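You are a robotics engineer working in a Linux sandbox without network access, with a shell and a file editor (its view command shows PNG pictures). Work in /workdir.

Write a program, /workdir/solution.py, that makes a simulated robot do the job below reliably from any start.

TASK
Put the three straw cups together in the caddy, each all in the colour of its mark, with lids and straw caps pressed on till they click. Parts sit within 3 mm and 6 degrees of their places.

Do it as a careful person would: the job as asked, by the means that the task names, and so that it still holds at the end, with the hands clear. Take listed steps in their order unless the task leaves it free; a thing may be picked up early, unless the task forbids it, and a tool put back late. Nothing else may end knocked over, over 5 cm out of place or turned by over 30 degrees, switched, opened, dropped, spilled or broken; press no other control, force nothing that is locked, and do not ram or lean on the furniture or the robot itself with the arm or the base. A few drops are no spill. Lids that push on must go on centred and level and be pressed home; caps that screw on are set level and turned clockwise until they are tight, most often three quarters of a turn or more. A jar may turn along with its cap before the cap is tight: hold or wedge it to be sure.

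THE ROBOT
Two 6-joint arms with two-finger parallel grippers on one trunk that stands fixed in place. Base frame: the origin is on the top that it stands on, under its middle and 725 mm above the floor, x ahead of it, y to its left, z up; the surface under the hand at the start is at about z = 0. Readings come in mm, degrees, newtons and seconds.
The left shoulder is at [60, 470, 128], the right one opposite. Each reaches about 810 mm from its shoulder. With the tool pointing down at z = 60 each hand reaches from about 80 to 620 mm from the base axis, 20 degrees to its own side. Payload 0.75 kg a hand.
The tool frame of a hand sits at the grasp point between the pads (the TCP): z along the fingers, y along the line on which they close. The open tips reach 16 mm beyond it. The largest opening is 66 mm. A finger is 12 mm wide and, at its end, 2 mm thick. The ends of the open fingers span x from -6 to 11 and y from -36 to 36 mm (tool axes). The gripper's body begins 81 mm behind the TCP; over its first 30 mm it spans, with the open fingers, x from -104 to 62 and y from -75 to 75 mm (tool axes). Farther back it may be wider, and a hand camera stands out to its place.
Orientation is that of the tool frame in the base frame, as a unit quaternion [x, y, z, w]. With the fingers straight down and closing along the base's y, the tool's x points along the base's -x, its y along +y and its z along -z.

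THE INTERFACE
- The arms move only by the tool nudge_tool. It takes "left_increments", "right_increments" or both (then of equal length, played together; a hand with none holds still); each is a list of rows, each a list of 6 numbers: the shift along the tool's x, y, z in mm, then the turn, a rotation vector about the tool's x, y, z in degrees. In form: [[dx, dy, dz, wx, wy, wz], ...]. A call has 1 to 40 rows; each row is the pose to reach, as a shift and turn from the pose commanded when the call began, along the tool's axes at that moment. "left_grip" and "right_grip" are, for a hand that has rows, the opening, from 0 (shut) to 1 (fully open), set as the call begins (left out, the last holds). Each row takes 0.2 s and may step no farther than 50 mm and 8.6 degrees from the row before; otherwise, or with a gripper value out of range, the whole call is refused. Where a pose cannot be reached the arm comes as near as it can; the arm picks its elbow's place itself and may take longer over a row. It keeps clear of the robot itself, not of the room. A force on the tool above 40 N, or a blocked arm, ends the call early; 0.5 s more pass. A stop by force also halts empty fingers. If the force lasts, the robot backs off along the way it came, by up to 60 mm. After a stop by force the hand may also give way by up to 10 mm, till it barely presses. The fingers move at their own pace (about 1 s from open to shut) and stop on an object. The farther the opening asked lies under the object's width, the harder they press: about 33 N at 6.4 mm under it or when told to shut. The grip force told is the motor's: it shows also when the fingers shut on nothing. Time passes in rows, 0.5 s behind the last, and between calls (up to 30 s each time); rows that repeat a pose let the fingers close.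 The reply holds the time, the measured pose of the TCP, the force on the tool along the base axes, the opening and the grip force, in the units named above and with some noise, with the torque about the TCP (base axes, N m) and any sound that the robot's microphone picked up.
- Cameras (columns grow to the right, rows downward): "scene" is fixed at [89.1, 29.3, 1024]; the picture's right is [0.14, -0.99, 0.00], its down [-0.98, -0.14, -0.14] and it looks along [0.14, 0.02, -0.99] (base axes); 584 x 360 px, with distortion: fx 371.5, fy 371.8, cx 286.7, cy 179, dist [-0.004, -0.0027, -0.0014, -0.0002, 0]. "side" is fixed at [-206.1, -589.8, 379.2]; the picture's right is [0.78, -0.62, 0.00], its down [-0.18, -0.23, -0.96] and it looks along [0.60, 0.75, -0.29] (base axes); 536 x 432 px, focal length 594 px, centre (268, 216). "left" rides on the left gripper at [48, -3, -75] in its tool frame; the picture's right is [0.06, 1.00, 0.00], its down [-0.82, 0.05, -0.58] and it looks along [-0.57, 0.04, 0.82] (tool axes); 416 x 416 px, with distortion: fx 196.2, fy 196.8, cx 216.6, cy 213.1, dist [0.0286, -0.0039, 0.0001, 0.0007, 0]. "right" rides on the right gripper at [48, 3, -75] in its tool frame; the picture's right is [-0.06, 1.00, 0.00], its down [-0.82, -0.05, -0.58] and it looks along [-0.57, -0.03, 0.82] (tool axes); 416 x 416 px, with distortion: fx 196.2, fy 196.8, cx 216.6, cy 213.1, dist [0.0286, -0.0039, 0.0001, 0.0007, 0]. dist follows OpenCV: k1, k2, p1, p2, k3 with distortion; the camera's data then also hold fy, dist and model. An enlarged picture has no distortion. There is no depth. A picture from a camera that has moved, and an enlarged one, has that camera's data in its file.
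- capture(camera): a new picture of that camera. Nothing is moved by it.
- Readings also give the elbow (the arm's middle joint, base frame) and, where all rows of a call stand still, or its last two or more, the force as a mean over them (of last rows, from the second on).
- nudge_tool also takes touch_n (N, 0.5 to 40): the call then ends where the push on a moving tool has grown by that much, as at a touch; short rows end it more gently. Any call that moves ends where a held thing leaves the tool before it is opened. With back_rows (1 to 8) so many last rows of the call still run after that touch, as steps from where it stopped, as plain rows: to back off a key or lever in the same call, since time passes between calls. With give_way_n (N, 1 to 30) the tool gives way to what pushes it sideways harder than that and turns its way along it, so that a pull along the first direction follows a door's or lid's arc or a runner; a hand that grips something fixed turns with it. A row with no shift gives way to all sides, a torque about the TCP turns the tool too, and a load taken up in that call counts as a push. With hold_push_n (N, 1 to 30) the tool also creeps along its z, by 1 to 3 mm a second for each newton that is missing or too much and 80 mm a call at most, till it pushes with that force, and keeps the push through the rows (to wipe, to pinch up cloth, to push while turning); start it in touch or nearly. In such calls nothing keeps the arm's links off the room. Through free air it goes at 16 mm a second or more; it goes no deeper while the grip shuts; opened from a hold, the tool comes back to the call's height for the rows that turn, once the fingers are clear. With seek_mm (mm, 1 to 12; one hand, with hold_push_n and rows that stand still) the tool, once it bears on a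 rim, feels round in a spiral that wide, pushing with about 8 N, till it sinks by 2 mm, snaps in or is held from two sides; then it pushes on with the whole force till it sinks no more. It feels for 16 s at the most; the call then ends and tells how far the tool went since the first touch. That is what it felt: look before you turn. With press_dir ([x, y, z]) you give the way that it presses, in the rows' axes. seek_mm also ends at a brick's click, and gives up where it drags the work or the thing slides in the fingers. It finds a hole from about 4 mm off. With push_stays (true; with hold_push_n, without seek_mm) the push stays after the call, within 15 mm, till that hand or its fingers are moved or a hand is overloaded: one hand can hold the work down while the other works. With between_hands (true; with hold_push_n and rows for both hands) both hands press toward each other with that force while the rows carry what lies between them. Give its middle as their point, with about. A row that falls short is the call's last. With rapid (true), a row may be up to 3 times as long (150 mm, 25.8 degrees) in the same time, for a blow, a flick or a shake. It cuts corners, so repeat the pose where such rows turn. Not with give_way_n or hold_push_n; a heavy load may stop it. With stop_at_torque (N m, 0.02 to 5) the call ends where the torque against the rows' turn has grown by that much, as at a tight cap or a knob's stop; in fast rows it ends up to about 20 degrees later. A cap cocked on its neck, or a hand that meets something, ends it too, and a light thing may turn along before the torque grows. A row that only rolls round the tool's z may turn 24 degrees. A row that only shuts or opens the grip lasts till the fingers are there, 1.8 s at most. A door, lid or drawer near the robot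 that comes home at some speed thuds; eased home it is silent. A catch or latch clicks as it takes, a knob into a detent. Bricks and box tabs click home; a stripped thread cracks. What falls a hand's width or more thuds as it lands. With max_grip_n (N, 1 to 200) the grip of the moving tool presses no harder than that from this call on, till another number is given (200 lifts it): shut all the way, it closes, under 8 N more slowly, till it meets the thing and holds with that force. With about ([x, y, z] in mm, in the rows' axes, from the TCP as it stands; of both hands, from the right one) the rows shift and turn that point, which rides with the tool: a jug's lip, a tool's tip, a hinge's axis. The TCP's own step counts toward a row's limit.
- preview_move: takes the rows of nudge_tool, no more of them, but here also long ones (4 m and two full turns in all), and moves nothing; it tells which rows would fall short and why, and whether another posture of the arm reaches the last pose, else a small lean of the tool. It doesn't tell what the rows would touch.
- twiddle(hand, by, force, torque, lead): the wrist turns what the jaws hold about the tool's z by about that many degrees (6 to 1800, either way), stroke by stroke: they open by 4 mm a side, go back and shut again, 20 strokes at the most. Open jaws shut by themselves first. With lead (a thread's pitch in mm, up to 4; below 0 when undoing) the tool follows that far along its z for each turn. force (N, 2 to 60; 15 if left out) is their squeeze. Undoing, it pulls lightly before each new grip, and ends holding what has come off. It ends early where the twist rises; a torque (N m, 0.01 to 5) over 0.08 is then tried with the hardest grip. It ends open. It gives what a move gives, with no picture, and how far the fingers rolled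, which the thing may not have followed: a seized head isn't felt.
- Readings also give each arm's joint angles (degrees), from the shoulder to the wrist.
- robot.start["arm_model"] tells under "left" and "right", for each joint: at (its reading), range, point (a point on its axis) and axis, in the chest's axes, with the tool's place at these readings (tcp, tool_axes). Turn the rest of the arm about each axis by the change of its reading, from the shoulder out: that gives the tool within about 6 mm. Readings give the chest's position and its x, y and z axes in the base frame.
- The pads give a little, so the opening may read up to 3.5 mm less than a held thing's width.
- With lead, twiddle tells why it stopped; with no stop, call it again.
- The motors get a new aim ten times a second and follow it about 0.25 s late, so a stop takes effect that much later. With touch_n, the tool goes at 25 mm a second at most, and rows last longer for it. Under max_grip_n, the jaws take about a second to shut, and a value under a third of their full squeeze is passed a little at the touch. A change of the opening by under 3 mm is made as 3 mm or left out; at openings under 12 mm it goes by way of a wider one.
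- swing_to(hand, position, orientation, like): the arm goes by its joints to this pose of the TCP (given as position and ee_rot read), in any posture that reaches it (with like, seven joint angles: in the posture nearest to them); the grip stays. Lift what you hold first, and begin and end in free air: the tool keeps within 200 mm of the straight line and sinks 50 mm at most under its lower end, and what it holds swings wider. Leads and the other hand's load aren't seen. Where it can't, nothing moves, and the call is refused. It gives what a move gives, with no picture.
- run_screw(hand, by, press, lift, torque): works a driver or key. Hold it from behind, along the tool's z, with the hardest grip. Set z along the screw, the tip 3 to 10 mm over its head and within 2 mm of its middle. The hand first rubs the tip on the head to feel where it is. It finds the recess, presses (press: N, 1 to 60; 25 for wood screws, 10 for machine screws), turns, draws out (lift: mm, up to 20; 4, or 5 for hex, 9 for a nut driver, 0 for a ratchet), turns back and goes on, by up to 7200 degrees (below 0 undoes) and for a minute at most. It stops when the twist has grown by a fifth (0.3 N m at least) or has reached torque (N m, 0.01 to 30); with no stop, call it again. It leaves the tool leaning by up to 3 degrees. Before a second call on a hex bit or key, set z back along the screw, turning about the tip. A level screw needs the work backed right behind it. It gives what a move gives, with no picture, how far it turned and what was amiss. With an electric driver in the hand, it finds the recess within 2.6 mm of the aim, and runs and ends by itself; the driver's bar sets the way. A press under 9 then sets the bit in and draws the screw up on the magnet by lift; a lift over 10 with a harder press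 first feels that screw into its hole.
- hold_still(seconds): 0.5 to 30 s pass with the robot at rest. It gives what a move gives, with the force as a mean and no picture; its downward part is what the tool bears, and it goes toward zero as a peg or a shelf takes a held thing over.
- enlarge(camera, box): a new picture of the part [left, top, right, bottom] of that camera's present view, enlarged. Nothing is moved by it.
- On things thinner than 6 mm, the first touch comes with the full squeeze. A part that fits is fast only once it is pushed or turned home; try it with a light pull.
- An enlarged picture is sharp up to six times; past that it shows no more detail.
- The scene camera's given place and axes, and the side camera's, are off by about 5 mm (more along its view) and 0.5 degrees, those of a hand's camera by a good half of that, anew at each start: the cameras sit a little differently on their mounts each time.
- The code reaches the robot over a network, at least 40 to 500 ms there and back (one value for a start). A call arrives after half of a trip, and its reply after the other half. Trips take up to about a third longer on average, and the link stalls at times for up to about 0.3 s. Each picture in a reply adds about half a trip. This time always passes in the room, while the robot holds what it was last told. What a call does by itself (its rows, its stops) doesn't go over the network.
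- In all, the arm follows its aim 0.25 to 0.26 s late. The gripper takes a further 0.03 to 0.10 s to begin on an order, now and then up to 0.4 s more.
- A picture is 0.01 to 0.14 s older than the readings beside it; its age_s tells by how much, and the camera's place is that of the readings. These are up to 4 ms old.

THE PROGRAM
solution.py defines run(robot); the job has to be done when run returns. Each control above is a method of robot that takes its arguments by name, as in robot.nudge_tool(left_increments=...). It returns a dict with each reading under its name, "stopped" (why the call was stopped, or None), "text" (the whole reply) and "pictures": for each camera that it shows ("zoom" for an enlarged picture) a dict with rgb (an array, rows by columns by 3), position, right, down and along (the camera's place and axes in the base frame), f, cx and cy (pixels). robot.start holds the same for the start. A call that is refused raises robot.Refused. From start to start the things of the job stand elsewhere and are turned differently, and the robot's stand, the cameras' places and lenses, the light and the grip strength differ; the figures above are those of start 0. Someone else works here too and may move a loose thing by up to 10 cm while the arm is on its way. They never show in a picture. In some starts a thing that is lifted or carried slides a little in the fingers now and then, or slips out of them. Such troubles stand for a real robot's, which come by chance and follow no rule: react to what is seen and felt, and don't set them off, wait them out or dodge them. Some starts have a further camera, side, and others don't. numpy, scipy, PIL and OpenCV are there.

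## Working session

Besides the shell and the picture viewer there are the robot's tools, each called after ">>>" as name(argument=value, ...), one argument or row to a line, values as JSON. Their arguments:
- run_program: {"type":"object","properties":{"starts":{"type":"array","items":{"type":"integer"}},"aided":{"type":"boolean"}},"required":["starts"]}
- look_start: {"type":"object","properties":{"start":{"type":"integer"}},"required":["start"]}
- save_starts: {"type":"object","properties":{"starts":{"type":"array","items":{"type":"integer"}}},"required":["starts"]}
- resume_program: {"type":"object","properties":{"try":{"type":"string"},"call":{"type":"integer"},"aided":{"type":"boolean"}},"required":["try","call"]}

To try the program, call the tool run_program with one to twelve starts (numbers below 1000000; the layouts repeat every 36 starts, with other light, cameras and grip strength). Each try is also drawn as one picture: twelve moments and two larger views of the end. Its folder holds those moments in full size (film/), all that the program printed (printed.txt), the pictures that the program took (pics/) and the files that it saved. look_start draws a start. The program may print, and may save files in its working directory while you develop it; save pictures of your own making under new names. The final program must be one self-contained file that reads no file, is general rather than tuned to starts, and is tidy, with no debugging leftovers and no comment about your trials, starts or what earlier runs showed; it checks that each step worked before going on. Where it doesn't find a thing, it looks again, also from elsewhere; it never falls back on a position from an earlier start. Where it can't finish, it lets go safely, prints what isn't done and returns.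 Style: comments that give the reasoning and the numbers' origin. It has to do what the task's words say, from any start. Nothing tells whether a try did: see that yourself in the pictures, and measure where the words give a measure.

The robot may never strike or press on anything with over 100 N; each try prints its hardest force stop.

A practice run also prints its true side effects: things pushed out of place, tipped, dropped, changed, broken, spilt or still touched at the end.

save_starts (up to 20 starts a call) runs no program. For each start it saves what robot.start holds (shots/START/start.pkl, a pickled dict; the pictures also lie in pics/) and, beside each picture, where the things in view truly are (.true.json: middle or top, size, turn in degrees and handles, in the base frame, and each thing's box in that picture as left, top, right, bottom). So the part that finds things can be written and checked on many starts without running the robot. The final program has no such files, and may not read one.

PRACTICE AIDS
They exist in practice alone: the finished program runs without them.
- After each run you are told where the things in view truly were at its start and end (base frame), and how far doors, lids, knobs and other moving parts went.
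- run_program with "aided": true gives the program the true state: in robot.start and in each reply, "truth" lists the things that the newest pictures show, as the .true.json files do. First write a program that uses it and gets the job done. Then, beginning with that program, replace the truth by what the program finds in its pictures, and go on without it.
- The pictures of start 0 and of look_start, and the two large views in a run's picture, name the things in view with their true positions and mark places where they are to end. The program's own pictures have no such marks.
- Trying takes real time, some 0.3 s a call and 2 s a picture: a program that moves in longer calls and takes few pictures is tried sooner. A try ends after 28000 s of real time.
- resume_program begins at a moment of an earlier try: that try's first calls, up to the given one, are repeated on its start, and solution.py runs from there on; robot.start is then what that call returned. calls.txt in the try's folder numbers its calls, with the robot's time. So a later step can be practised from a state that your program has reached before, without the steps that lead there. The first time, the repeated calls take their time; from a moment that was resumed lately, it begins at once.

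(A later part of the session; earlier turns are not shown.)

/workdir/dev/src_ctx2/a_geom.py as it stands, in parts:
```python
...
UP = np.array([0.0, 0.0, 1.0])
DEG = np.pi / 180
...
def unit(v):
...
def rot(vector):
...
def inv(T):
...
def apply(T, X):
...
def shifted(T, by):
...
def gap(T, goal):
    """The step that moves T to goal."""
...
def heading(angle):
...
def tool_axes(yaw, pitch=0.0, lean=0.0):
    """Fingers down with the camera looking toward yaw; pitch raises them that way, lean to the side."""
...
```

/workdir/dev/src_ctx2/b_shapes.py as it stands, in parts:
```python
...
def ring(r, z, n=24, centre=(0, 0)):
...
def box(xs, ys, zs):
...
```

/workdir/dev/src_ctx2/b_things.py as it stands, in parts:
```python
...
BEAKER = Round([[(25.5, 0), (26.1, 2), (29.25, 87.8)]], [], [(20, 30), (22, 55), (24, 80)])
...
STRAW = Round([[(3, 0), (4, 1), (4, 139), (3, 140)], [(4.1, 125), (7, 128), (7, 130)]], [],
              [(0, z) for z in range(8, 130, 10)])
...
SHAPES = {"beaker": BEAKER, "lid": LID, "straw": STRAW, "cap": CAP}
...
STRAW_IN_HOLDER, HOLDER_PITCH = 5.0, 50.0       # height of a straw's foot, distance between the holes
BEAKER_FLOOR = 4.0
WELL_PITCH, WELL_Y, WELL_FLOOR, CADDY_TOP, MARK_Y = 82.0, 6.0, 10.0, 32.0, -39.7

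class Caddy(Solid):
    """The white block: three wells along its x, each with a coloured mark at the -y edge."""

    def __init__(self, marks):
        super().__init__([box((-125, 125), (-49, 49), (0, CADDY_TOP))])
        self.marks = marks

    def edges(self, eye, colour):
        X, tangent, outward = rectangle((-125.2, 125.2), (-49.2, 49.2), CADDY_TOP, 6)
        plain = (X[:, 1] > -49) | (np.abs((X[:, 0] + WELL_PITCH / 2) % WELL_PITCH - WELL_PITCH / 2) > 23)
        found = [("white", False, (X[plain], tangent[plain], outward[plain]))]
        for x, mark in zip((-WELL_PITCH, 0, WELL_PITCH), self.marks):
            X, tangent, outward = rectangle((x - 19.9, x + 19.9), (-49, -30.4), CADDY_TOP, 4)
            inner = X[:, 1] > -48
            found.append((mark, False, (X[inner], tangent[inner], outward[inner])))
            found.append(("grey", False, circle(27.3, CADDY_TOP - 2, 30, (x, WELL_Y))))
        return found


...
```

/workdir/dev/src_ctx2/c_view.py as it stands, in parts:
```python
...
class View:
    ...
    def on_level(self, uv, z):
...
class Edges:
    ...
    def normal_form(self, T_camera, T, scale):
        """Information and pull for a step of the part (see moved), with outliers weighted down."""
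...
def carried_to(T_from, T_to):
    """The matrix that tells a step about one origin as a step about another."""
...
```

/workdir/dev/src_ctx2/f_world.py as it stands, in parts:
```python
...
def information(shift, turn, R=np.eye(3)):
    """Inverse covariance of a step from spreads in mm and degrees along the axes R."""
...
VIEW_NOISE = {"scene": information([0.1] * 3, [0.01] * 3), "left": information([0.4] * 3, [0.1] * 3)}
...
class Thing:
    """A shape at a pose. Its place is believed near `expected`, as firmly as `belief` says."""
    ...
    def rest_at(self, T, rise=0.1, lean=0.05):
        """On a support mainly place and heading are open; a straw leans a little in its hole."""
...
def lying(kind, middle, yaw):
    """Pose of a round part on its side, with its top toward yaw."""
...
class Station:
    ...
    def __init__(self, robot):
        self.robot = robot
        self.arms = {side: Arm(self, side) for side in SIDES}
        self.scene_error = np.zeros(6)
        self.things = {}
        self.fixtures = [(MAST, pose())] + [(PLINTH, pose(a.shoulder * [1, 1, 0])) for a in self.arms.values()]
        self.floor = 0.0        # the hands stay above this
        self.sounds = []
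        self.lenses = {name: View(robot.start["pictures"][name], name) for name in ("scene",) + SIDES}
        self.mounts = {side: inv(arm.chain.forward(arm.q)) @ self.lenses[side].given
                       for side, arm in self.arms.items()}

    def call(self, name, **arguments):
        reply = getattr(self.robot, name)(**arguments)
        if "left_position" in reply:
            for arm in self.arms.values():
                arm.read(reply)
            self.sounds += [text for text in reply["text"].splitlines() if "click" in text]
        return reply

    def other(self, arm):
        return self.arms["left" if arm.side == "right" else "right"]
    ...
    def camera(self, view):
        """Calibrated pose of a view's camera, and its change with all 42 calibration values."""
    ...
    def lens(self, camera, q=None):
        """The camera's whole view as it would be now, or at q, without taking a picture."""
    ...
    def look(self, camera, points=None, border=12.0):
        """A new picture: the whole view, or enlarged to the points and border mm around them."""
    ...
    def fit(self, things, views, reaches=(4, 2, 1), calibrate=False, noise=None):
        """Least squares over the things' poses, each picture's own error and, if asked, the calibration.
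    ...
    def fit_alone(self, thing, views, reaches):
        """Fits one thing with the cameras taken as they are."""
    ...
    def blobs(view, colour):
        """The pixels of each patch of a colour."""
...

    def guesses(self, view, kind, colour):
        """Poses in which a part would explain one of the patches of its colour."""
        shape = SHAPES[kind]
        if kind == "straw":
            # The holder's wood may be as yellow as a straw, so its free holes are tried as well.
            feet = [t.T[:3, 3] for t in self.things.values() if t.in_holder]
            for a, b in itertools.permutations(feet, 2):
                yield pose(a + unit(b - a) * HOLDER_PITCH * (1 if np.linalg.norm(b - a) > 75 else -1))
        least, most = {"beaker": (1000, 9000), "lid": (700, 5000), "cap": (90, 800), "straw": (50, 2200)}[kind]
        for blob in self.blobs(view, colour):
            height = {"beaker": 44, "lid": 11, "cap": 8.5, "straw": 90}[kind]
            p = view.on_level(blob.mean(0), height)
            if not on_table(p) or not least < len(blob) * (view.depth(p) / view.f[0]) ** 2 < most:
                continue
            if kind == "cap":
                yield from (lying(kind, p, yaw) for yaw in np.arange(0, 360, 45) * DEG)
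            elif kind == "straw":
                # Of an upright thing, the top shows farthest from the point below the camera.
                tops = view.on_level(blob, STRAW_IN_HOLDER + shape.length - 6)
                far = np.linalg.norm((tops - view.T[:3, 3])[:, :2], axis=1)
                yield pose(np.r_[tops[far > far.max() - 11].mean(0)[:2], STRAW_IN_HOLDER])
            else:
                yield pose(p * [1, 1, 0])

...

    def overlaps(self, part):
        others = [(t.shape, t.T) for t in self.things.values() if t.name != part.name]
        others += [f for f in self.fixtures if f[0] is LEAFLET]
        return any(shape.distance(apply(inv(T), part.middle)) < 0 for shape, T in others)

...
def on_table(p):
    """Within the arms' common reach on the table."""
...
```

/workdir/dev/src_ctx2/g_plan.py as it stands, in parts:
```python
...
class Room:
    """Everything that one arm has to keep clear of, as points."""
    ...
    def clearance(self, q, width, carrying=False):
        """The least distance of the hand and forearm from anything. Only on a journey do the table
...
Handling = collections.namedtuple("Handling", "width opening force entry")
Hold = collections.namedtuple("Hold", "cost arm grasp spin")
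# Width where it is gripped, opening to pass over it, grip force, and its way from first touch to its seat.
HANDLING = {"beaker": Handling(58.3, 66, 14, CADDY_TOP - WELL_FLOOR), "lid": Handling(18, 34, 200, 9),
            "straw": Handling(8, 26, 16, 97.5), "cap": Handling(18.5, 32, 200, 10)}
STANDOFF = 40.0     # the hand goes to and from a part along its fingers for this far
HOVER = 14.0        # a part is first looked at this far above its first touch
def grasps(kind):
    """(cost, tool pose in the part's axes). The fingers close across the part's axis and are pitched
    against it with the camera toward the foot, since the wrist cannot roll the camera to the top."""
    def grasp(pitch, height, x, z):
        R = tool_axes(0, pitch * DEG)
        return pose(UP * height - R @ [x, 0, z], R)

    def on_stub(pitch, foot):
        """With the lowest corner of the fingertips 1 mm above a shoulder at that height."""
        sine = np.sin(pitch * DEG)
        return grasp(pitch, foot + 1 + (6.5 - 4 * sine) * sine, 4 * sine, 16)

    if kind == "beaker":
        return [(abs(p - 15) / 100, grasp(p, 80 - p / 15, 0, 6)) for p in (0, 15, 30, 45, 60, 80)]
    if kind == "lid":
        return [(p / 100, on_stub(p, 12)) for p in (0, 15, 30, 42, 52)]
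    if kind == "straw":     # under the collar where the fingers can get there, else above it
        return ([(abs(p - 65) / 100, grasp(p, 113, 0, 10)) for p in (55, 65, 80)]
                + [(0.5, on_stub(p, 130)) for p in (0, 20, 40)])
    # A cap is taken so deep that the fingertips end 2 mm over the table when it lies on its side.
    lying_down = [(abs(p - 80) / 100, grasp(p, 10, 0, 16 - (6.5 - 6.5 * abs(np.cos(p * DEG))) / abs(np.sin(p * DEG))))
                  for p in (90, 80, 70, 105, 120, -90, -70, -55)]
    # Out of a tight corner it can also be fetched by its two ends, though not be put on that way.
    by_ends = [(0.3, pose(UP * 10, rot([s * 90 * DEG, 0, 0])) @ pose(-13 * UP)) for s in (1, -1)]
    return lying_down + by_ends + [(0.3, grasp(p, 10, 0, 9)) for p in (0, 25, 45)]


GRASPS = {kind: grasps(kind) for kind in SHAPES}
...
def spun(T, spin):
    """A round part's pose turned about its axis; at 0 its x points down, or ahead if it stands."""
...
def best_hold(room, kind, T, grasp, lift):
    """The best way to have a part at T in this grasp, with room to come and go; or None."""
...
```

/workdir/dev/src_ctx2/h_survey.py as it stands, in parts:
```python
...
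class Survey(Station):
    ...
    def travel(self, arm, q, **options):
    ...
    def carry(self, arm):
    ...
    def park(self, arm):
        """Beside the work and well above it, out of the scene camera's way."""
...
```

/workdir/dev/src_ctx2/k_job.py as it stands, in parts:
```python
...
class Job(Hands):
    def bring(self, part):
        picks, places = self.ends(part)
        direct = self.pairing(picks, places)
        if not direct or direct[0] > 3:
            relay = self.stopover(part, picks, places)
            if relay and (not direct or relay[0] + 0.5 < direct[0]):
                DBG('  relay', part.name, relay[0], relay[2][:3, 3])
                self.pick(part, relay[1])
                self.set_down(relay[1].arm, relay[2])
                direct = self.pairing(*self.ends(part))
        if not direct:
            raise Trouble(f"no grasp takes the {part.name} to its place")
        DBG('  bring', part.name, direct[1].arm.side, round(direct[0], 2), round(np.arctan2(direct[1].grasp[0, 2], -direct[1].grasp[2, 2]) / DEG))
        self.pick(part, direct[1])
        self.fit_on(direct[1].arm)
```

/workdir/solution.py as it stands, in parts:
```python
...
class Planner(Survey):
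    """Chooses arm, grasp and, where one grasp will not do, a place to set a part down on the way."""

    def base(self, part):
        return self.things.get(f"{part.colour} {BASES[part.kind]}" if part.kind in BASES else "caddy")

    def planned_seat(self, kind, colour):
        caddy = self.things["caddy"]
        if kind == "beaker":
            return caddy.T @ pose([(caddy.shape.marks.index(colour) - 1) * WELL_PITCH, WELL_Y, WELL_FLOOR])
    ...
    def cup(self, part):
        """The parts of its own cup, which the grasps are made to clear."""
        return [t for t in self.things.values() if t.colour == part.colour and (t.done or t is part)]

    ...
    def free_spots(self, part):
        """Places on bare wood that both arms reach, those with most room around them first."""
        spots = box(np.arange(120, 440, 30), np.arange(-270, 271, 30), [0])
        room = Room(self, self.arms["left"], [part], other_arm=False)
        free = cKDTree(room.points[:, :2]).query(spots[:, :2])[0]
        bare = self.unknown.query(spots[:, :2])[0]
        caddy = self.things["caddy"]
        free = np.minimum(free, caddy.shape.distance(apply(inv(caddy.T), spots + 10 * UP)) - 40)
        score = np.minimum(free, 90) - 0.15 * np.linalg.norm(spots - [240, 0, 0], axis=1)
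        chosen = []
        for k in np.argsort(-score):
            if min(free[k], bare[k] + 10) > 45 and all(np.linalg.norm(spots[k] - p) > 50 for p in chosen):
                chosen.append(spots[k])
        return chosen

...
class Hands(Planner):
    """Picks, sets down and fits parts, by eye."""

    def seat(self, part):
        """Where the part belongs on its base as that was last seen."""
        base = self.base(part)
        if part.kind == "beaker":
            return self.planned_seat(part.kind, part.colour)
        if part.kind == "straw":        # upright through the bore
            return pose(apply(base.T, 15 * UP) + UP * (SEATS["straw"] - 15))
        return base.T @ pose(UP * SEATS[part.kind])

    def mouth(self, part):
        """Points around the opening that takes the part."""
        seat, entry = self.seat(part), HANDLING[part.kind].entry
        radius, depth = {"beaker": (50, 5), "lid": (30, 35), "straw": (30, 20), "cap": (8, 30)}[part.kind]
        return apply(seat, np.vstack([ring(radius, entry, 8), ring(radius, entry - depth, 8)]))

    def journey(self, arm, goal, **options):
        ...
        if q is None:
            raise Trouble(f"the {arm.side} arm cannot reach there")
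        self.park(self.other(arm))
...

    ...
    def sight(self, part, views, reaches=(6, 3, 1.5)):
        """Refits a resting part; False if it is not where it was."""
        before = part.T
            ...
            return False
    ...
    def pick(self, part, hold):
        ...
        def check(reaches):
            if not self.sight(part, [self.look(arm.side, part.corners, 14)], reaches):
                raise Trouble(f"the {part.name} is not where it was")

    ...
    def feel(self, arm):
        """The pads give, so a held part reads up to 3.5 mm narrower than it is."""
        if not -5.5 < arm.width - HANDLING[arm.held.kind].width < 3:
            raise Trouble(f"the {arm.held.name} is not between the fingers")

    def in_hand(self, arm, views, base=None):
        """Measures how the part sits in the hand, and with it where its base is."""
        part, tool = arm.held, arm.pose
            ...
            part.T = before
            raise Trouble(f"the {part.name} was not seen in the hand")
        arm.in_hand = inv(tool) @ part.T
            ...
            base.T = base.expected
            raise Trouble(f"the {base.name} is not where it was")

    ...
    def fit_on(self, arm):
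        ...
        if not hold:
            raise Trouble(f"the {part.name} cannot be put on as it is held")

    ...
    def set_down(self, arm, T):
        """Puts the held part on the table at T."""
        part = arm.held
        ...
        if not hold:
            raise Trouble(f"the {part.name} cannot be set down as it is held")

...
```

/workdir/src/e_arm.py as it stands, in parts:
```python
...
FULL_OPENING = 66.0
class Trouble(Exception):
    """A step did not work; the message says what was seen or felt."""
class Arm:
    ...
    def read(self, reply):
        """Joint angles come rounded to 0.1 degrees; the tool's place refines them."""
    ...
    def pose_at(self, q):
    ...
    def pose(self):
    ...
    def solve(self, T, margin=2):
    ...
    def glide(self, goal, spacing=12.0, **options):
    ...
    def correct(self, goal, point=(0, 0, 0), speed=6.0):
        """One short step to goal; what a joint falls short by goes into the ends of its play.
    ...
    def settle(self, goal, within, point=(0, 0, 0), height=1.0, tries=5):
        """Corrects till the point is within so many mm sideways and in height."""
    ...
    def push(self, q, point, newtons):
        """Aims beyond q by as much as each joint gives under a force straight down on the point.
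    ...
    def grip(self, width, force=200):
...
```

```bash
cd /workdir && python3 - <<'EOF'
s=open('src/f_world.py').read()
s=s.replace('''        self.sounds = []
        self.lenses''','''        self.clicks = 0
        self.lenses''')
s=s.replace('''                arm.read(reply)
            self.sounds += [text for text in reply["text"].splitlines() if "click" in text]
        return reply
''','''                arm.read(reply)
        self.clicks += any(text.startswith("heard") and ("snap" in text or "click" in text)
                           for text in reply["text"].splitlines())
        return reply
''')
a=s.index('    def guesses('); b=s.index('    def overlaps(')
s=s[:a]+'''    def guesses(self, view, kind, colour, fallen):
        """Poses in which a part would explain one of the patches of its colour: as it is laid out,
        or as it may come to rest after a fall, on the table or on another thing."""
        if kind == "straw" and not fallen:
            # The holder's wood may be as yellow as a straw, so its free holes are tried as well.
            feet = [t.T[:3, 3] for t in self.things.values() if t.in_holder]
            for a, b in itertools.permutations(feet, 2):
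                yield pose(a + unit(b - a) * HOLDER_PITCH * (1 if np.linalg.norm(b - a) > 75 else -1))
        least, most = {"beaker": (1000, 9000), "lid": (700, 5000), "cap": (90, 800), "straw": (50, 2200)}[kind]
        height = {"beaker": 28 if fallen else 44, "lid": 10, "cap": 8.5, "straw": 5.5 if fallen else 90}[kind]
        levels = [(0.0, None)] + [(t.T[2, 3] + TOPS[t.kind], t) for t in self.things.values() if fallen and t.kind in TOPS]
        for blob, (level, bearer) in itertools.product(self.blobs(view, colour), levels):
            p = view.on_level(blob.mean(0), level + height)
            if not on_table(p) or not least < len(blob) * (view.depth(p) / view.f[0]) ** 2 < most:
                continue
            if bearer and bearer.shape.distance(apply(inv(bearer.T), np.r_[p[:2], level - 1])) > 0:
                continue
            found = []
            if kind == "straw" and fallen:
                X = view.on_level(blob, level + height)
                row = np.linalg.svd(X - p, full_matrices=False)[2][0]
                for way in (row, -row):     # from either end, as the other may be hidden
                    for middle in (p + way * (((X - p) @ way).max() - 70), p + way * (((X - p) @ way).min() + 70)):
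                        found.append(lying(kind, middle, np.arctan2(way[1], way[0])))
            elif kind == "straw":
                # Of an upright thing, the top shows farthest from the point below the camera.
                tops = view.on_level(blob, STRAW_IN_HOLDER + STRAW.length - 6)
                far = np.linalg.norm((tops - view.T[:3, 3])[:, :2], axis=1)
                found.append(pose(np.r_[tops[far > far.max() - 11].mean(0)[:2], STRAW_IN_HOLDER]))
            else:
                if kind == "cap" or (kind == "beaker" and fallen):
                    found += [lying(kind, p, yaw) for yaw in np.arange(0, 360, 45 if kind == "cap" else 20) * DEG]
                if kind != "cap" or fallen:
                    found.append(pose(view.on_level(blob.mean(0), level + SHAPES[kind].length / 2) * [1, 1, 0]))
            yield from (shifted(T, UP * level) for T in found)

    def find(self, kind, colour, views, fallen=False):
        """The best account of a part in these views, or None. Pictures on the leaflets fail
        because their outlines do not fit the part from more than one side."""
        tried, best = [], None
        for view in views:
            for T in self.guesses(view, kind, colour, fallen):
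                if any(np.linalg.norm(T[:3, 3] - t[:3, 3]) < 5 and T[:3, 2] @ t[:3, 2] > 0.97 for t in tried):
                    continue
                part = Thing(kind, colour, SHAPES[kind], T)
                if self.overlaps(part) or (self.filled(part, [view]) or 0) < 0.25:
                    continue
                self.fit_alone(part, [view], (6, 3, 1.5))
                if part.match < 0.4 or (self.filled(part, [view]) or 0) < 0.6 or self.overlaps(part):
                    continue
                tried += [T, part.T]
                self.fit_alone(part, views, (2.5, 1.2))
                if part.match > 0.45 and (best is None or part.match > best.match):
                    best = part
        return best

'''+s[b:]
open('src/f_world.py','w').write(s)

s=open('src/b_things.py').read()
s=s.replace('''

class Caddy(''','''TOPS = {"caddy": CADDY_TOP, "holder": 32.0, "lid": 11.0}       # flat tops on which a part may land


class Caddy(''')
open('src/b_things.py','w').write(s)

s=open('src/g_plan.py').read()
s=s.replace('''"lid": Handling(18, 34, 200, 9),''','''"lid": Handling(18.4, 34, 200, 7),''').replace('Handling(8, 26, 16, 97.5), "cap": Handling(18.5, 32, 200, 10)','Handling(8, 26, 16, 98), "cap": Handling(17, 32, 200, 10)')
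s=s.replace('''on_stub(p, 12))''','''on_stub(p, 11.5))''')
s=s.replace('''        return ([(abs(p - 65) / 100, grasp(p, 113, 0, 10)) for p in (55, 65, 80)]
''','''        return ([(abs(p - 65) / 100, grasp(p, 113, 0, 10)) for p in (55, 65, 80)]
                + [(0.6, grasp(p, 116, 0, 12.5)) for p in (78, 90, -90, -78)]       # for one that lies
''')
open('src/g_plan.py','w').write(s)
EOF
cat > src/i_planner.py <<'EOF'


# ---------------------------------------------------------------- choosing how to move a part

BASES = {"lid": "beaker", "straw": "lid", "cap": "straw"}
# A seated part's foot along the axis of the part that takes it.
SEATS = {"lid": BEAKER.length - 7, "straw": BEAKER_FLOOR - (BEAKER.length - 7), "cap": 130.0}
LIFT = 35.0     # a part is raised this far before it travels
Plan = collections.namedtuple("Plan", "cost hold stopover")


class Planner(Survey):
    """Chooses arm, grasp and, where one grasp will not do, a place to set a part down on the way."""

    def base(self, part):
        return self.things.get(f"{part.colour} {BASES[part.kind]}" if part.kind in BASES else "caddy")

    def planned_seat(self, kind, colour):
        caddy = self.things["caddy"]
        if kind == "beaker":
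            return caddy.T @ pose([(caddy.shape.marks.index(colour) - 1) * WELL_PITCH, WELL_Y, WELL_FLOOR])
        return shifted(self.planned_seat(BASES[kind], colour), UP * SEATS[kind])

    def cup(self, part):
        """The parts of its own cup, which the grasps are made to clear."""
        return [t for t in self.things.values() if t.colour == part.colour and (t.done or t is part)]

    def carrier(self, part):
        return next((arm for arm in self.arms.values() if arm.held is part), None)

    def lift(self, part):
        """A straw has to come out of the holder, and rise over its top."""
        return 58.0 if part.in_holder else LIFT

    def holds(self, part, T, lift, ways, finished=False, seated=False):
        """Those of the ways (holds by a key) that serve for the part at T, with their cost there.
        finished: with beakers, lids and straws already in the caddy."""
        without, extra = self.cup(part) if seated else [part], []
        if finished:
            earlier = [t for t in self.things.values() if t.kind in BASES.values()]
            without = earlier + [part]
            extra = [(t.shape, self.planned_seat(t.kind, t.colour)) for t in earlier
                     if not (seated and t.colour == part.colour)]
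        rooms = {arm: Room(self, arm, without, False, extra) for arm in self.arms.values()}
        found = {key: best_hold(rooms[way.arm], part.kind, T, way.grasp, lift) for key, way in ways.items()
                 if not (seated and abs(way.grasp[2, 1]) > 0.5)}
        return {key: hold._replace(cost=hold.cost + GRASPS[part.kind][key[1]][0]) for key, hold in found.items() if hold}

    def ways(self, part):
        return {(side, k): Hold(0, arm, grasp, 0) for side, arm in self.arms.items()
                for k, (_, grasp) in enumerate(GRASPS[part.kind])}

    def picks(self, part, finished=False):
        arm = self.carrier(part)
        if arm:
            return {("held", 0): Hold(0, arm, inv(arm.in_hand), 0)}
        seated = np.linalg.norm(gap(part.T, self.planned_seat(part.kind, part.colour))[:3]) < 12
        return self.holds(part, part.T, self.lift(part), self.ways(part), finished, seated)

    def places(self, part, ways, finished=False):
        seat = self.planned_seat(part.kind, part.colour)
        return self.holds(part, seat, HANDLING[part.kind].entry + HOVER, ways, finished, True)

    @staticmethod
    def pairing(first, second):
        """The cheapest grasp that serves at both ends, as a plan; or None."""
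        both = [Plan(first[key].cost + second[key].cost, first[key], None) for key in first if key in second]
        return min(both, key=lambda plan: plan.cost, default=None)

    def free_spots(self, part):
        """Places on bare wood that both arms reach, those with most room around them first."""
        spots = box(np.arange(120, 440, 30), np.arange(-270, 271, 30), [0])
        room = Room(self, self.arms["left"], [part], other_arm=False)
        free = cKDTree(room.points[:, :2]).query(spots[:, :2])[0]
        bare = self.unknown.query(spots[:, :2])[0]
        caddy = self.things["caddy"]
        free = np.minimum(free, caddy.shape.distance(apply(inv(caddy.T), spots + 10 * UP)) - 40)
        score = np.minimum(free, 90) - 0.15 * np.linalg.norm(spots - [240, 0, 0], axis=1)
        chosen = []
        for k in np.argsort(-score):
            if (min(free[k], bare[k] + 10) > max(45, part.shape.length / 2 + 10)
                    and all(np.linalg.norm(spots[k] - p) > 50 for p in chosen)):
                chosen.append(spots[k])
        return chosen

    def relay(self, part, picks, finished=False):
        """A plan to set the part down where another grasp can take it on to its seat; or None."""
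        places, best = self.places(part, self.ways(part), finished), None
        for count, spot in enumerate(self.free_spots(part)[:8]):
            if best and count >= (2 if best.cost < 4 else 4):
                break
            standing = part.kind in ("beaker", "lid")
            for T in [pose(spot)] if standing else [lying(part.kind, spot, a * DEG) for a in range(0, 360, 45)]:
                first = self.pairing(picks, self.holds(part, T, LIFT, picks))
                second = first and self.pairing(self.holds(part, T, LIFT, places, finished), places)
                if second and (best is None or first.cost + second.cost < best.cost):
                    best = Plan(first.cost + second.cost, first.hold, T)
        return best

    def direct(self, part):
        picks = self.picks(part)
        return self.pairing(picks, self.places(part, picks))

    def plan(self, part):
        """A cost over 3 means little room or reach, so a second grasp is then considered."""
        direct = self.direct(part)
        if direct and direct.cost < 3:
            return direct
        relay = self.relay(part, self.picks(part))
        if relay and (not direct or relay.cost + 0.5 < direct.cost):
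            return relay
        if not direct:
            raise Trouble(f"no grasp takes the {part.name} to its place")
        return direct

    def rescue(self, cap):
        """A plan to move a cap now, if the finished cups would leave too little room to take it."""
        later = min([hold.cost for hold in self.picks(cap, True).values()], default=np.inf)
        if later < 1.6:
            return None
        picks = self.picks(cap)
        if min([hold.cost for hold in picks.values()], default=np.inf) < later - 0.3:
            return self.relay(cap, picks, True)
        return None
EOF
cat > src/j_hands.py <<'EOF'


# ---------------------------------------------------------------- handling one part

# The other cameras may be a little off against the working hand's, which sets the frame.
OTHER_VIEW = {"scene": information([1.2] * 3, [0.03] * 3), "left": information([1.5] * 3, [0.3] * 3)}
OTHER_VIEW["right"] = OTHER_VIEW["left"]
POISE = 4.0     # a part is centred this far above its first touch


class Hands(Planner):
    """Picks, sets down and fits parts, by eye."""

    def seat(self, part):
        """Where the part belongs on its base as that was last seen."""
        base = self.base(part)
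        if part.kind == "beaker":
            return self.planned_seat(part.kind, part.colour)
        if part.kind == "straw":        # upright through the bore
            return pose(apply(base.T, 15 * UP) + UP * (SEATS["straw"] - 15))
        return base.T @ pose(UP * SEATS[part.kind])

    def mouth(self, part):
        """Points around the opening that takes the part."""
        seat, entry = self.seat(part), HANDLING[part.kind].entry
        radius, depth = {"beaker": (50, 5), "lid": (30, 35), "straw": (30, 20), "cap": (8, 40)}[part.kind]
        return apply(seat, np.vstack([ring(radius, entry, 8), ring(radius, entry - depth, 8)]))

    def offset(self, part):
        """The part against its seat: sideways where the two meet and upward (mm), and its tilt."""
        D, entry = inv(self.seat(part)) @ part.T, HANDLING[part.kind].entry
        return np.hypot(*apply(D, UP * max(entry - D[2, 3], 0))[:2]), D[2, 3], np.arccos(min(D[2, 2], 1))

    def journey(self, arm, goal, **options):
        """Travels to a pose, with the other arm parked."""
        q = arm.solve(goal, 0.5)
        if q is None:
            raise Trouble(f"the {arm.side} arm cannot reach there")
        self.park(self.other(arm))
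        self.travel(arm, q, **options)

    def shows(self, thing, views):
        filled = None if thing.kind == "caddy" else self.filled(thing, views)
        return thing.match > 0.4 and (filled is None or filled > 0.5)

    def sight(self, part, views, reaches=(6, 3, 1.5), rise=1.0, lean=0.3):
        """Refits a resting part; False if it is not where it was."""
        before = part.T
        part.rest_at(before, rise, lean)
        self.fit([part], views, reaches)
        DBG('    sight', part.name, part.match, part.kind != 'caddy' and self.filled(part, views), part.T[:3, 3] - before[:3, 3])
        if not self.shows(part, views):
            part.T = before
            return False
        return True

    # ---- picking

    def pick(self, part, hold):
        arm, how = hold.arm, HANDLING[part.kind]

        def tool(back=0.0):
            return spun(part.T, hold.spin) @ hold.grasp @ pose(-back * UP)

        def check(reaches):
            if not self.sight(part, [self.look(arm.side, part.corners, 14)], reaches):
                raise Trouble(f"the {part.name} is not where it was")

        self.journey(arm, tool(STANDOFF), **{arm.side + "_grip": how.opening / FULL_OPENING})
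        check((8, 4, 2, 1.2))
        if np.linalg.norm(arm.miss(tool(STANDOFF), (0, 0, 0))[:3]) > 4:
            arm.correct(tool(STANDOFF - 8))
        # The open fingers pass a beaker by less than 4 mm, so they are centred before they get there.
        arm.glide(tool(24 if part.kind == "beaker" else 9), 6, speed=10)
        if part.kind == "beaker":
            arm.settle(tool(15), 1.5, height=3)
        arm.correct(tool(1))
        check((3, 1.5, 1))
        if not arm.settle(tool(), 1.3, height=1.2) and np.linalg.norm(arm.miss(tool(), (0, 0, 0))[:3]) > 3:
            raise Trouble(f"the fingers did not get around the {part.name}")
        rise = self.lift(part) * (part.T[:3, 2] if part.in_holder else UP)
        arm.grip(0, how.force)
        arm.held, arm.in_hand, part.handled = part, inv(hold.grasp), True
        DBG('    gripped', arm.width)
        self.feel(arm)
        arm.glide(shifted(arm.pose, rise), 8, speed=12)
        self.carry(arm)
        self.in_hand(arm, [self.look(arm.side, part.corners)])

    def gripping(self, arm):
        """The pads give, so a held part reads up to 3.5 mm narrower than it is."""
        by_ends = abs(arm.in_hand[1, 2]) > 0.5
        width = arm.held.shape.length if by_ends else HANDLING[arm.held.kind].width
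        return -5.5 < arm.width - width < (7 if arm.held.kind == "straw" else 3)     # or by its collar

    def feel(self, arm):
        if not self.gripping(arm):
            raise Trouble(f"the {arm.held.name} is not between the fingers")

    def in_hand(self, arm, views, base=None):
        """Measures how the part sits in the hand, and with it where its base is."""
        part, tool = arm.held, arm.pose
        self.feel(arm)
        self.carry(arm)
        before = part.T

        def expect(T):
            part.expect(T, self.grip_belief(tool, T))

        expect(before)
        best = self.fit_alone(part, views[:1], (4, 2, 1.2)).match, part.T
        for swing, slide in itertools.product((0, 7, -7, 15, -15, 25, -25, 38, -38), (0, 6, 13)):
            if best[0] > 0.6:
                break
            swung = tool @ pose(10 * UP, rot([0, swing * DEG, 0])) @ pose(-10 * UP) @ inv(tool) @ before
            expect(shifted(swung, -slide * unit(UP - tool[:3, 1] * tool[2, 1])))
            if self.fit_alone(part, views[:1], (8, 4, 2, 1.2)).match > best[0] + 0.06:
                best = part.match, part.T
        expect(best[1])
        if base:
            base.rest_at(base.T, 1.0, 0.4)
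        self.fit([part] + [base] * bool(base), views, (5, 2.5, 1.2))
        DBG('    in hand', part.name, best[0], part.match, round(part.seen), self.filled(part, views),
            gap(before, part.T) / np.r_[1, 1, 1, DEG, DEG, DEG], base and (base.match, round(base.seen), gap(base.expected, base.T)[:3]))
        if not self.shows(part, views):
            part.T = before
            raise Trouble(f"the {part.name} was not seen in the hand")
        arm.in_hand = inv(tool) @ part.T
        if base and not self.shows(base, views):
            base.T = base.expected
            raise Trouble(f"the {base.name} is not where it was")

    @staticmethod
    def grip_belief(tool, T):
        """Flat pads leave a part free to slide along them and to swing about the line between them."""
        A = carried_to(T, tool @ pose(10 * UP))
        return A.T @ information([3, 0.4, 3], [1.2, 6, 1.2], tool[:3, :3]) @ A

    # ---- watching

    def foresee(self, view, things, noise):
        """What an enlarged picture (0.45 mm a pixel) would tell about two things, its own error aside."""
        H, A = np.zeros((12, 12)), np.vstack([carried_to(view.T, thing.T) for thing in things])
        for s, thing in zip((slice(0, 6), slice(6, 12)), things):
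            edges = self.edges(view, thing, 0)
            if edges:
                H[s, s] = edges.normal_form(view.T, thing.T, 1)[0] * (view.depth(thing.middle) / view.f[0] / 0.45) ** 2
        return H - H @ A @ np.linalg.solve(noise + A.T @ H @ A, A.T @ H)

    def watch(self, arm, enough):
        """The cameras to watch the fitting by. Where the hand's own and the scene camera leave more
        doubt than `enough` (mm), the other hand goes where its camera adds most."""
        part, helper = arm.held, self.other(arm)
        things, target = (part, self.base(part)), apply(self.seat(part), UP * HANDLING[part.kind].entry)
        known = (self.foresee(self.lens(arm.side), things, VIEW_NOISE[arm.side])
                 + self.foresee(self.lens("scene"), things, OTHER_VIEW["scene"]))
        known[:6, :6] += self.grip_belief(arm.pose, part.T)
        known[6:, 6:] += information([15, 15, 1], [1.5, 1.5, 10])
        between = np.hstack([carried_to(part.T, pose(target))[:3], -carried_to(things[1].T, pose(target))[:3]])

        def doubt(H):
            return np.sqrt(np.diag(between @ np.linalg.inv(H) @ between.T) @ [1, 1, 0.2])

        DBG('    own doubt', doubt(known))
        if doubt(known) < enough:
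            return [arm.side, "scene"]
        room, found = Room(self, helper), []
        for yaw, rise, pitch, distance in itertools.product(range(0, 360, 20), (12, 28), (15, 45), (210, 290)):
            R = tool_axes(yaw * DEG, pitch * DEG)
            eye = target + distance * (UP * np.sin(rise * DEG) - heading(yaw * DEG) * np.cos(rise * DEG))
            q = helper.solve(pose(eye - R @ self.mounts[helper.side][:3, 3], R), 8)
            if q is not None and room.clearance(q, helper.width, True) > 35:
                added = self.foresee(self.lens(helper.side, q), things, OTHER_VIEW[helper.side])
                found.append((doubt(known + added) + distance / 4000, q, (yaw, rise, pitch, distance)))
        for value, q, tag in sorted(found, key=lambda f: f[0])[:4]:
            DBG('    watch', value, tag)
            try:
                self.travel(helper, q)
                return [arm.side, "scene", helper.side]
            except Trouble:
                continue
        return [arm.side, "scene"]

    def look_at_work(self, part, cameras):
        """The part and the mouth of its base, from the working hand (the first camera) and the others."""
        self.carry(self.arms[cameras[0]])
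        points = np.vstack([part.corners, self.mouth(part)])
        views = [self.look(camera, points, 10) for camera in cameras]
        for view in views[1:]:
            view.noise = OTHER_VIEW[view.camera]
        return views

    # ---- fitting

    def lower(self, arm, goal, point, short=2.5):
        """Down to a pose; False if something holds the hand up by more than `short` mm.
        A joint may merely stick, so it is asked three times."""
        learned = arm.learned.copy()
        for _ in range(3):
            arm.correct(goal, point)
            self.carry(arm)
            miss = arm.miss(goal, point)
            DBG('      lower', miss[:3], miss[3:] / DEG)
            if miss[2] > -short:
                return True
        arm.learned = learned
        return False

    def centre(self, arm, tool, cameras):
        """Brings the held part just over its mouth. The chamfers take in about 3 mm."""
        part, entry = arm.held, HANDLING[arm.held.kind].entry
        for _ in range(5):
            self.in_hand(arm, self.look_at_work(part, cameras), self.base(part))
            aside, height, tilt = self.offset(part)
            DBG('    offset', aside, height - entry, tilt / DEG)
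            if aside < 1.3 and tilt < 2.5 * DEG and height < entry + POISE + 3:
                return
            if aside > 4 or tilt > 5 * DEG or height > entry + HOVER + 5:
                arm.glide(tool(entry + HOVER - 3), speed=10)
            arm.settle(tool(entry + POISE), 0.9, arm.in_hand[:3, 3], 2.0)
        if aside > 2.2:
            raise Trouble(f"the {part.name} could not be centred")

    def enter(self, arm, tool, cameras):
        """Takes the centred part down to its seat; False if it does not go in or does not click."""
        part, entry = arm.held, HANDLING[arm.held.kind].entry

        def lower(height, short=2.5):
            return self.lower(arm, tool(height), apply(arm.in_hand, UP * max(entry - height - 5, 0)), short)

        if part.kind == "beaker":       # it slides down the last millimetres by itself
            return lower(entry - 7, 4) and lower(0.5, 5)
        if part.kind == "straw":
            return lower(entry - 6, 3) and all(lower(height, 6) for height in (74, 50, 26, 3))
        clicks = self.clicks
        lower(entry - 4)
        self.in_hand(arm, self.look_at_work(part, cameras), self.base(part))
        aside, height, tilt = self.offset(part)
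        DBG('    entered', aside, height, tilt / DEG)
        if self.clicks == clicks and (aside > {"lid": 2.8, "cap": 1.8}[part.kind] or tilt > 7 * DEG):
            return False
        q, point = arm.solve(shifted(arm.pose, -UP * max(height, 0)), 0), apply(arm.in_hand, 15 * UP)
        if q is None:
            raise Trouble(f"the {arm.side} arm cannot press the {part.name} on")
        for newtons in (5, 12, 19, 26, 33):
            clicked, stopped = self.clicks > clicks, arm.push(q, point, newtons)
            DBG('      press', newtons, gap(arm.pose, arm.pose_at(q)) / np.r_[1, 1, 1, DEG, DEG, DEG], arm.force, arm.width)
            if stopped or clicked:      # one step past the click presses it home
                break
        arm.push(arm.q, point, 0)
        self.carry(arm)
        part.clicked = self.clicks > clicks
        return part.clicked

    def fit_on(self, arm):
        """Brings the held part onto its base, lets go and checks how it sits."""
        part, entry = arm.held, HANDLING[arm.held.kind].entry
        room = Room(self, arm, self.cup(part), other_arm=False)
        hold = best_hold(room, part.kind, self.seat(part), inv(arm.in_hand), entry + HOVER)
        if not hold:
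            raise Trouble(f"the {part.name} cannot be put on as it is held")

        def tool(height):
            return spun(self.seat(part) @ pose(height * UP), hold.spin) @ inv(arm.in_hand)

        self.journey(arm, tool(entry + HOVER))
        cameras = self.watch(arm, 0.8 if part.kind in ("beaker", "lid") else 0)
        for attempt in range(3):
            self.centre(arm, tool, cameras)
            if self.enter(arm, tool, cameras):
                break
            arm.glide(shifted(arm.pose, UP * max(entry + 8 - self.offset(part)[1], 5)), 6, speed=8)
            self.carry(arm)
            if attempt == 2:
                raise Trouble(f"the {part.name} did not go home")
            if len(cameras) < 3:
                cameras = self.watch(arm, 0)
        self.let_go(arm)
        views, base = self.look_at_work(part, cameras), self.base(part)
        part.rest_at(self.seat(part), 2, 2)
        base.rest_at(base.T, 1.0, 0.4)
        self.fit([part, base], views, (5, 2.5, 1.2))
        DBG('    seated', part.match, base.match, self.offset(part))
        part.done = self.shows(part, views) and self.seated(part)
        if not part.done:
            raise Trouble(f"the {part.name} does not sit in its place")

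    def seated(self, part):
        aside, height, tilt = self.offset(part)
        return aside < 3 and abs(height) < 3 and tilt < 6 * DEG and (part.clicked or part.kind in ("beaker", "straw"))

    def let_go(self, arm):
        self.carry(arm)
        arm.grip(HANDLING[arm.held.kind].opening)
        arm.held = None
        arm.glide(arm.pose @ pose(-STANDOFF * UP), 8, speed=10)

    def set_down(self, arm, T):
        """Puts the held part on the table at T."""
        part = arm.held
        hold = best_hold(Room(self, arm, other_arm=False), part.kind, shifted(T, 1.5 * UP), inv(arm.in_hand), LIFT)
        if not hold:
            raise Trouble(f"the {part.name} cannot be set down as it is held")

        def tool(height):
            return spun(shifted(T, UP * height), hold.spin) @ inv(arm.in_hand)

        self.journey(arm, tool(LIFT))
        self.in_hand(arm, [self.look(arm.side, part.corners)])
        arm.glide(tool(8), 8, speed=8)
        self.lower(arm, tool(0.5), arm.in_hand[:3, 3], 1.2)
        self.let_go(arm)
        part.T = T
        if not self.sight(part, [self.look(arm.side, part.corners, 14)], (8, 4, 2, 1.2)):
            raise Trouble(f"the {part.name} did not stay where it was set down")
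EOF
```

```text
(no output)
```

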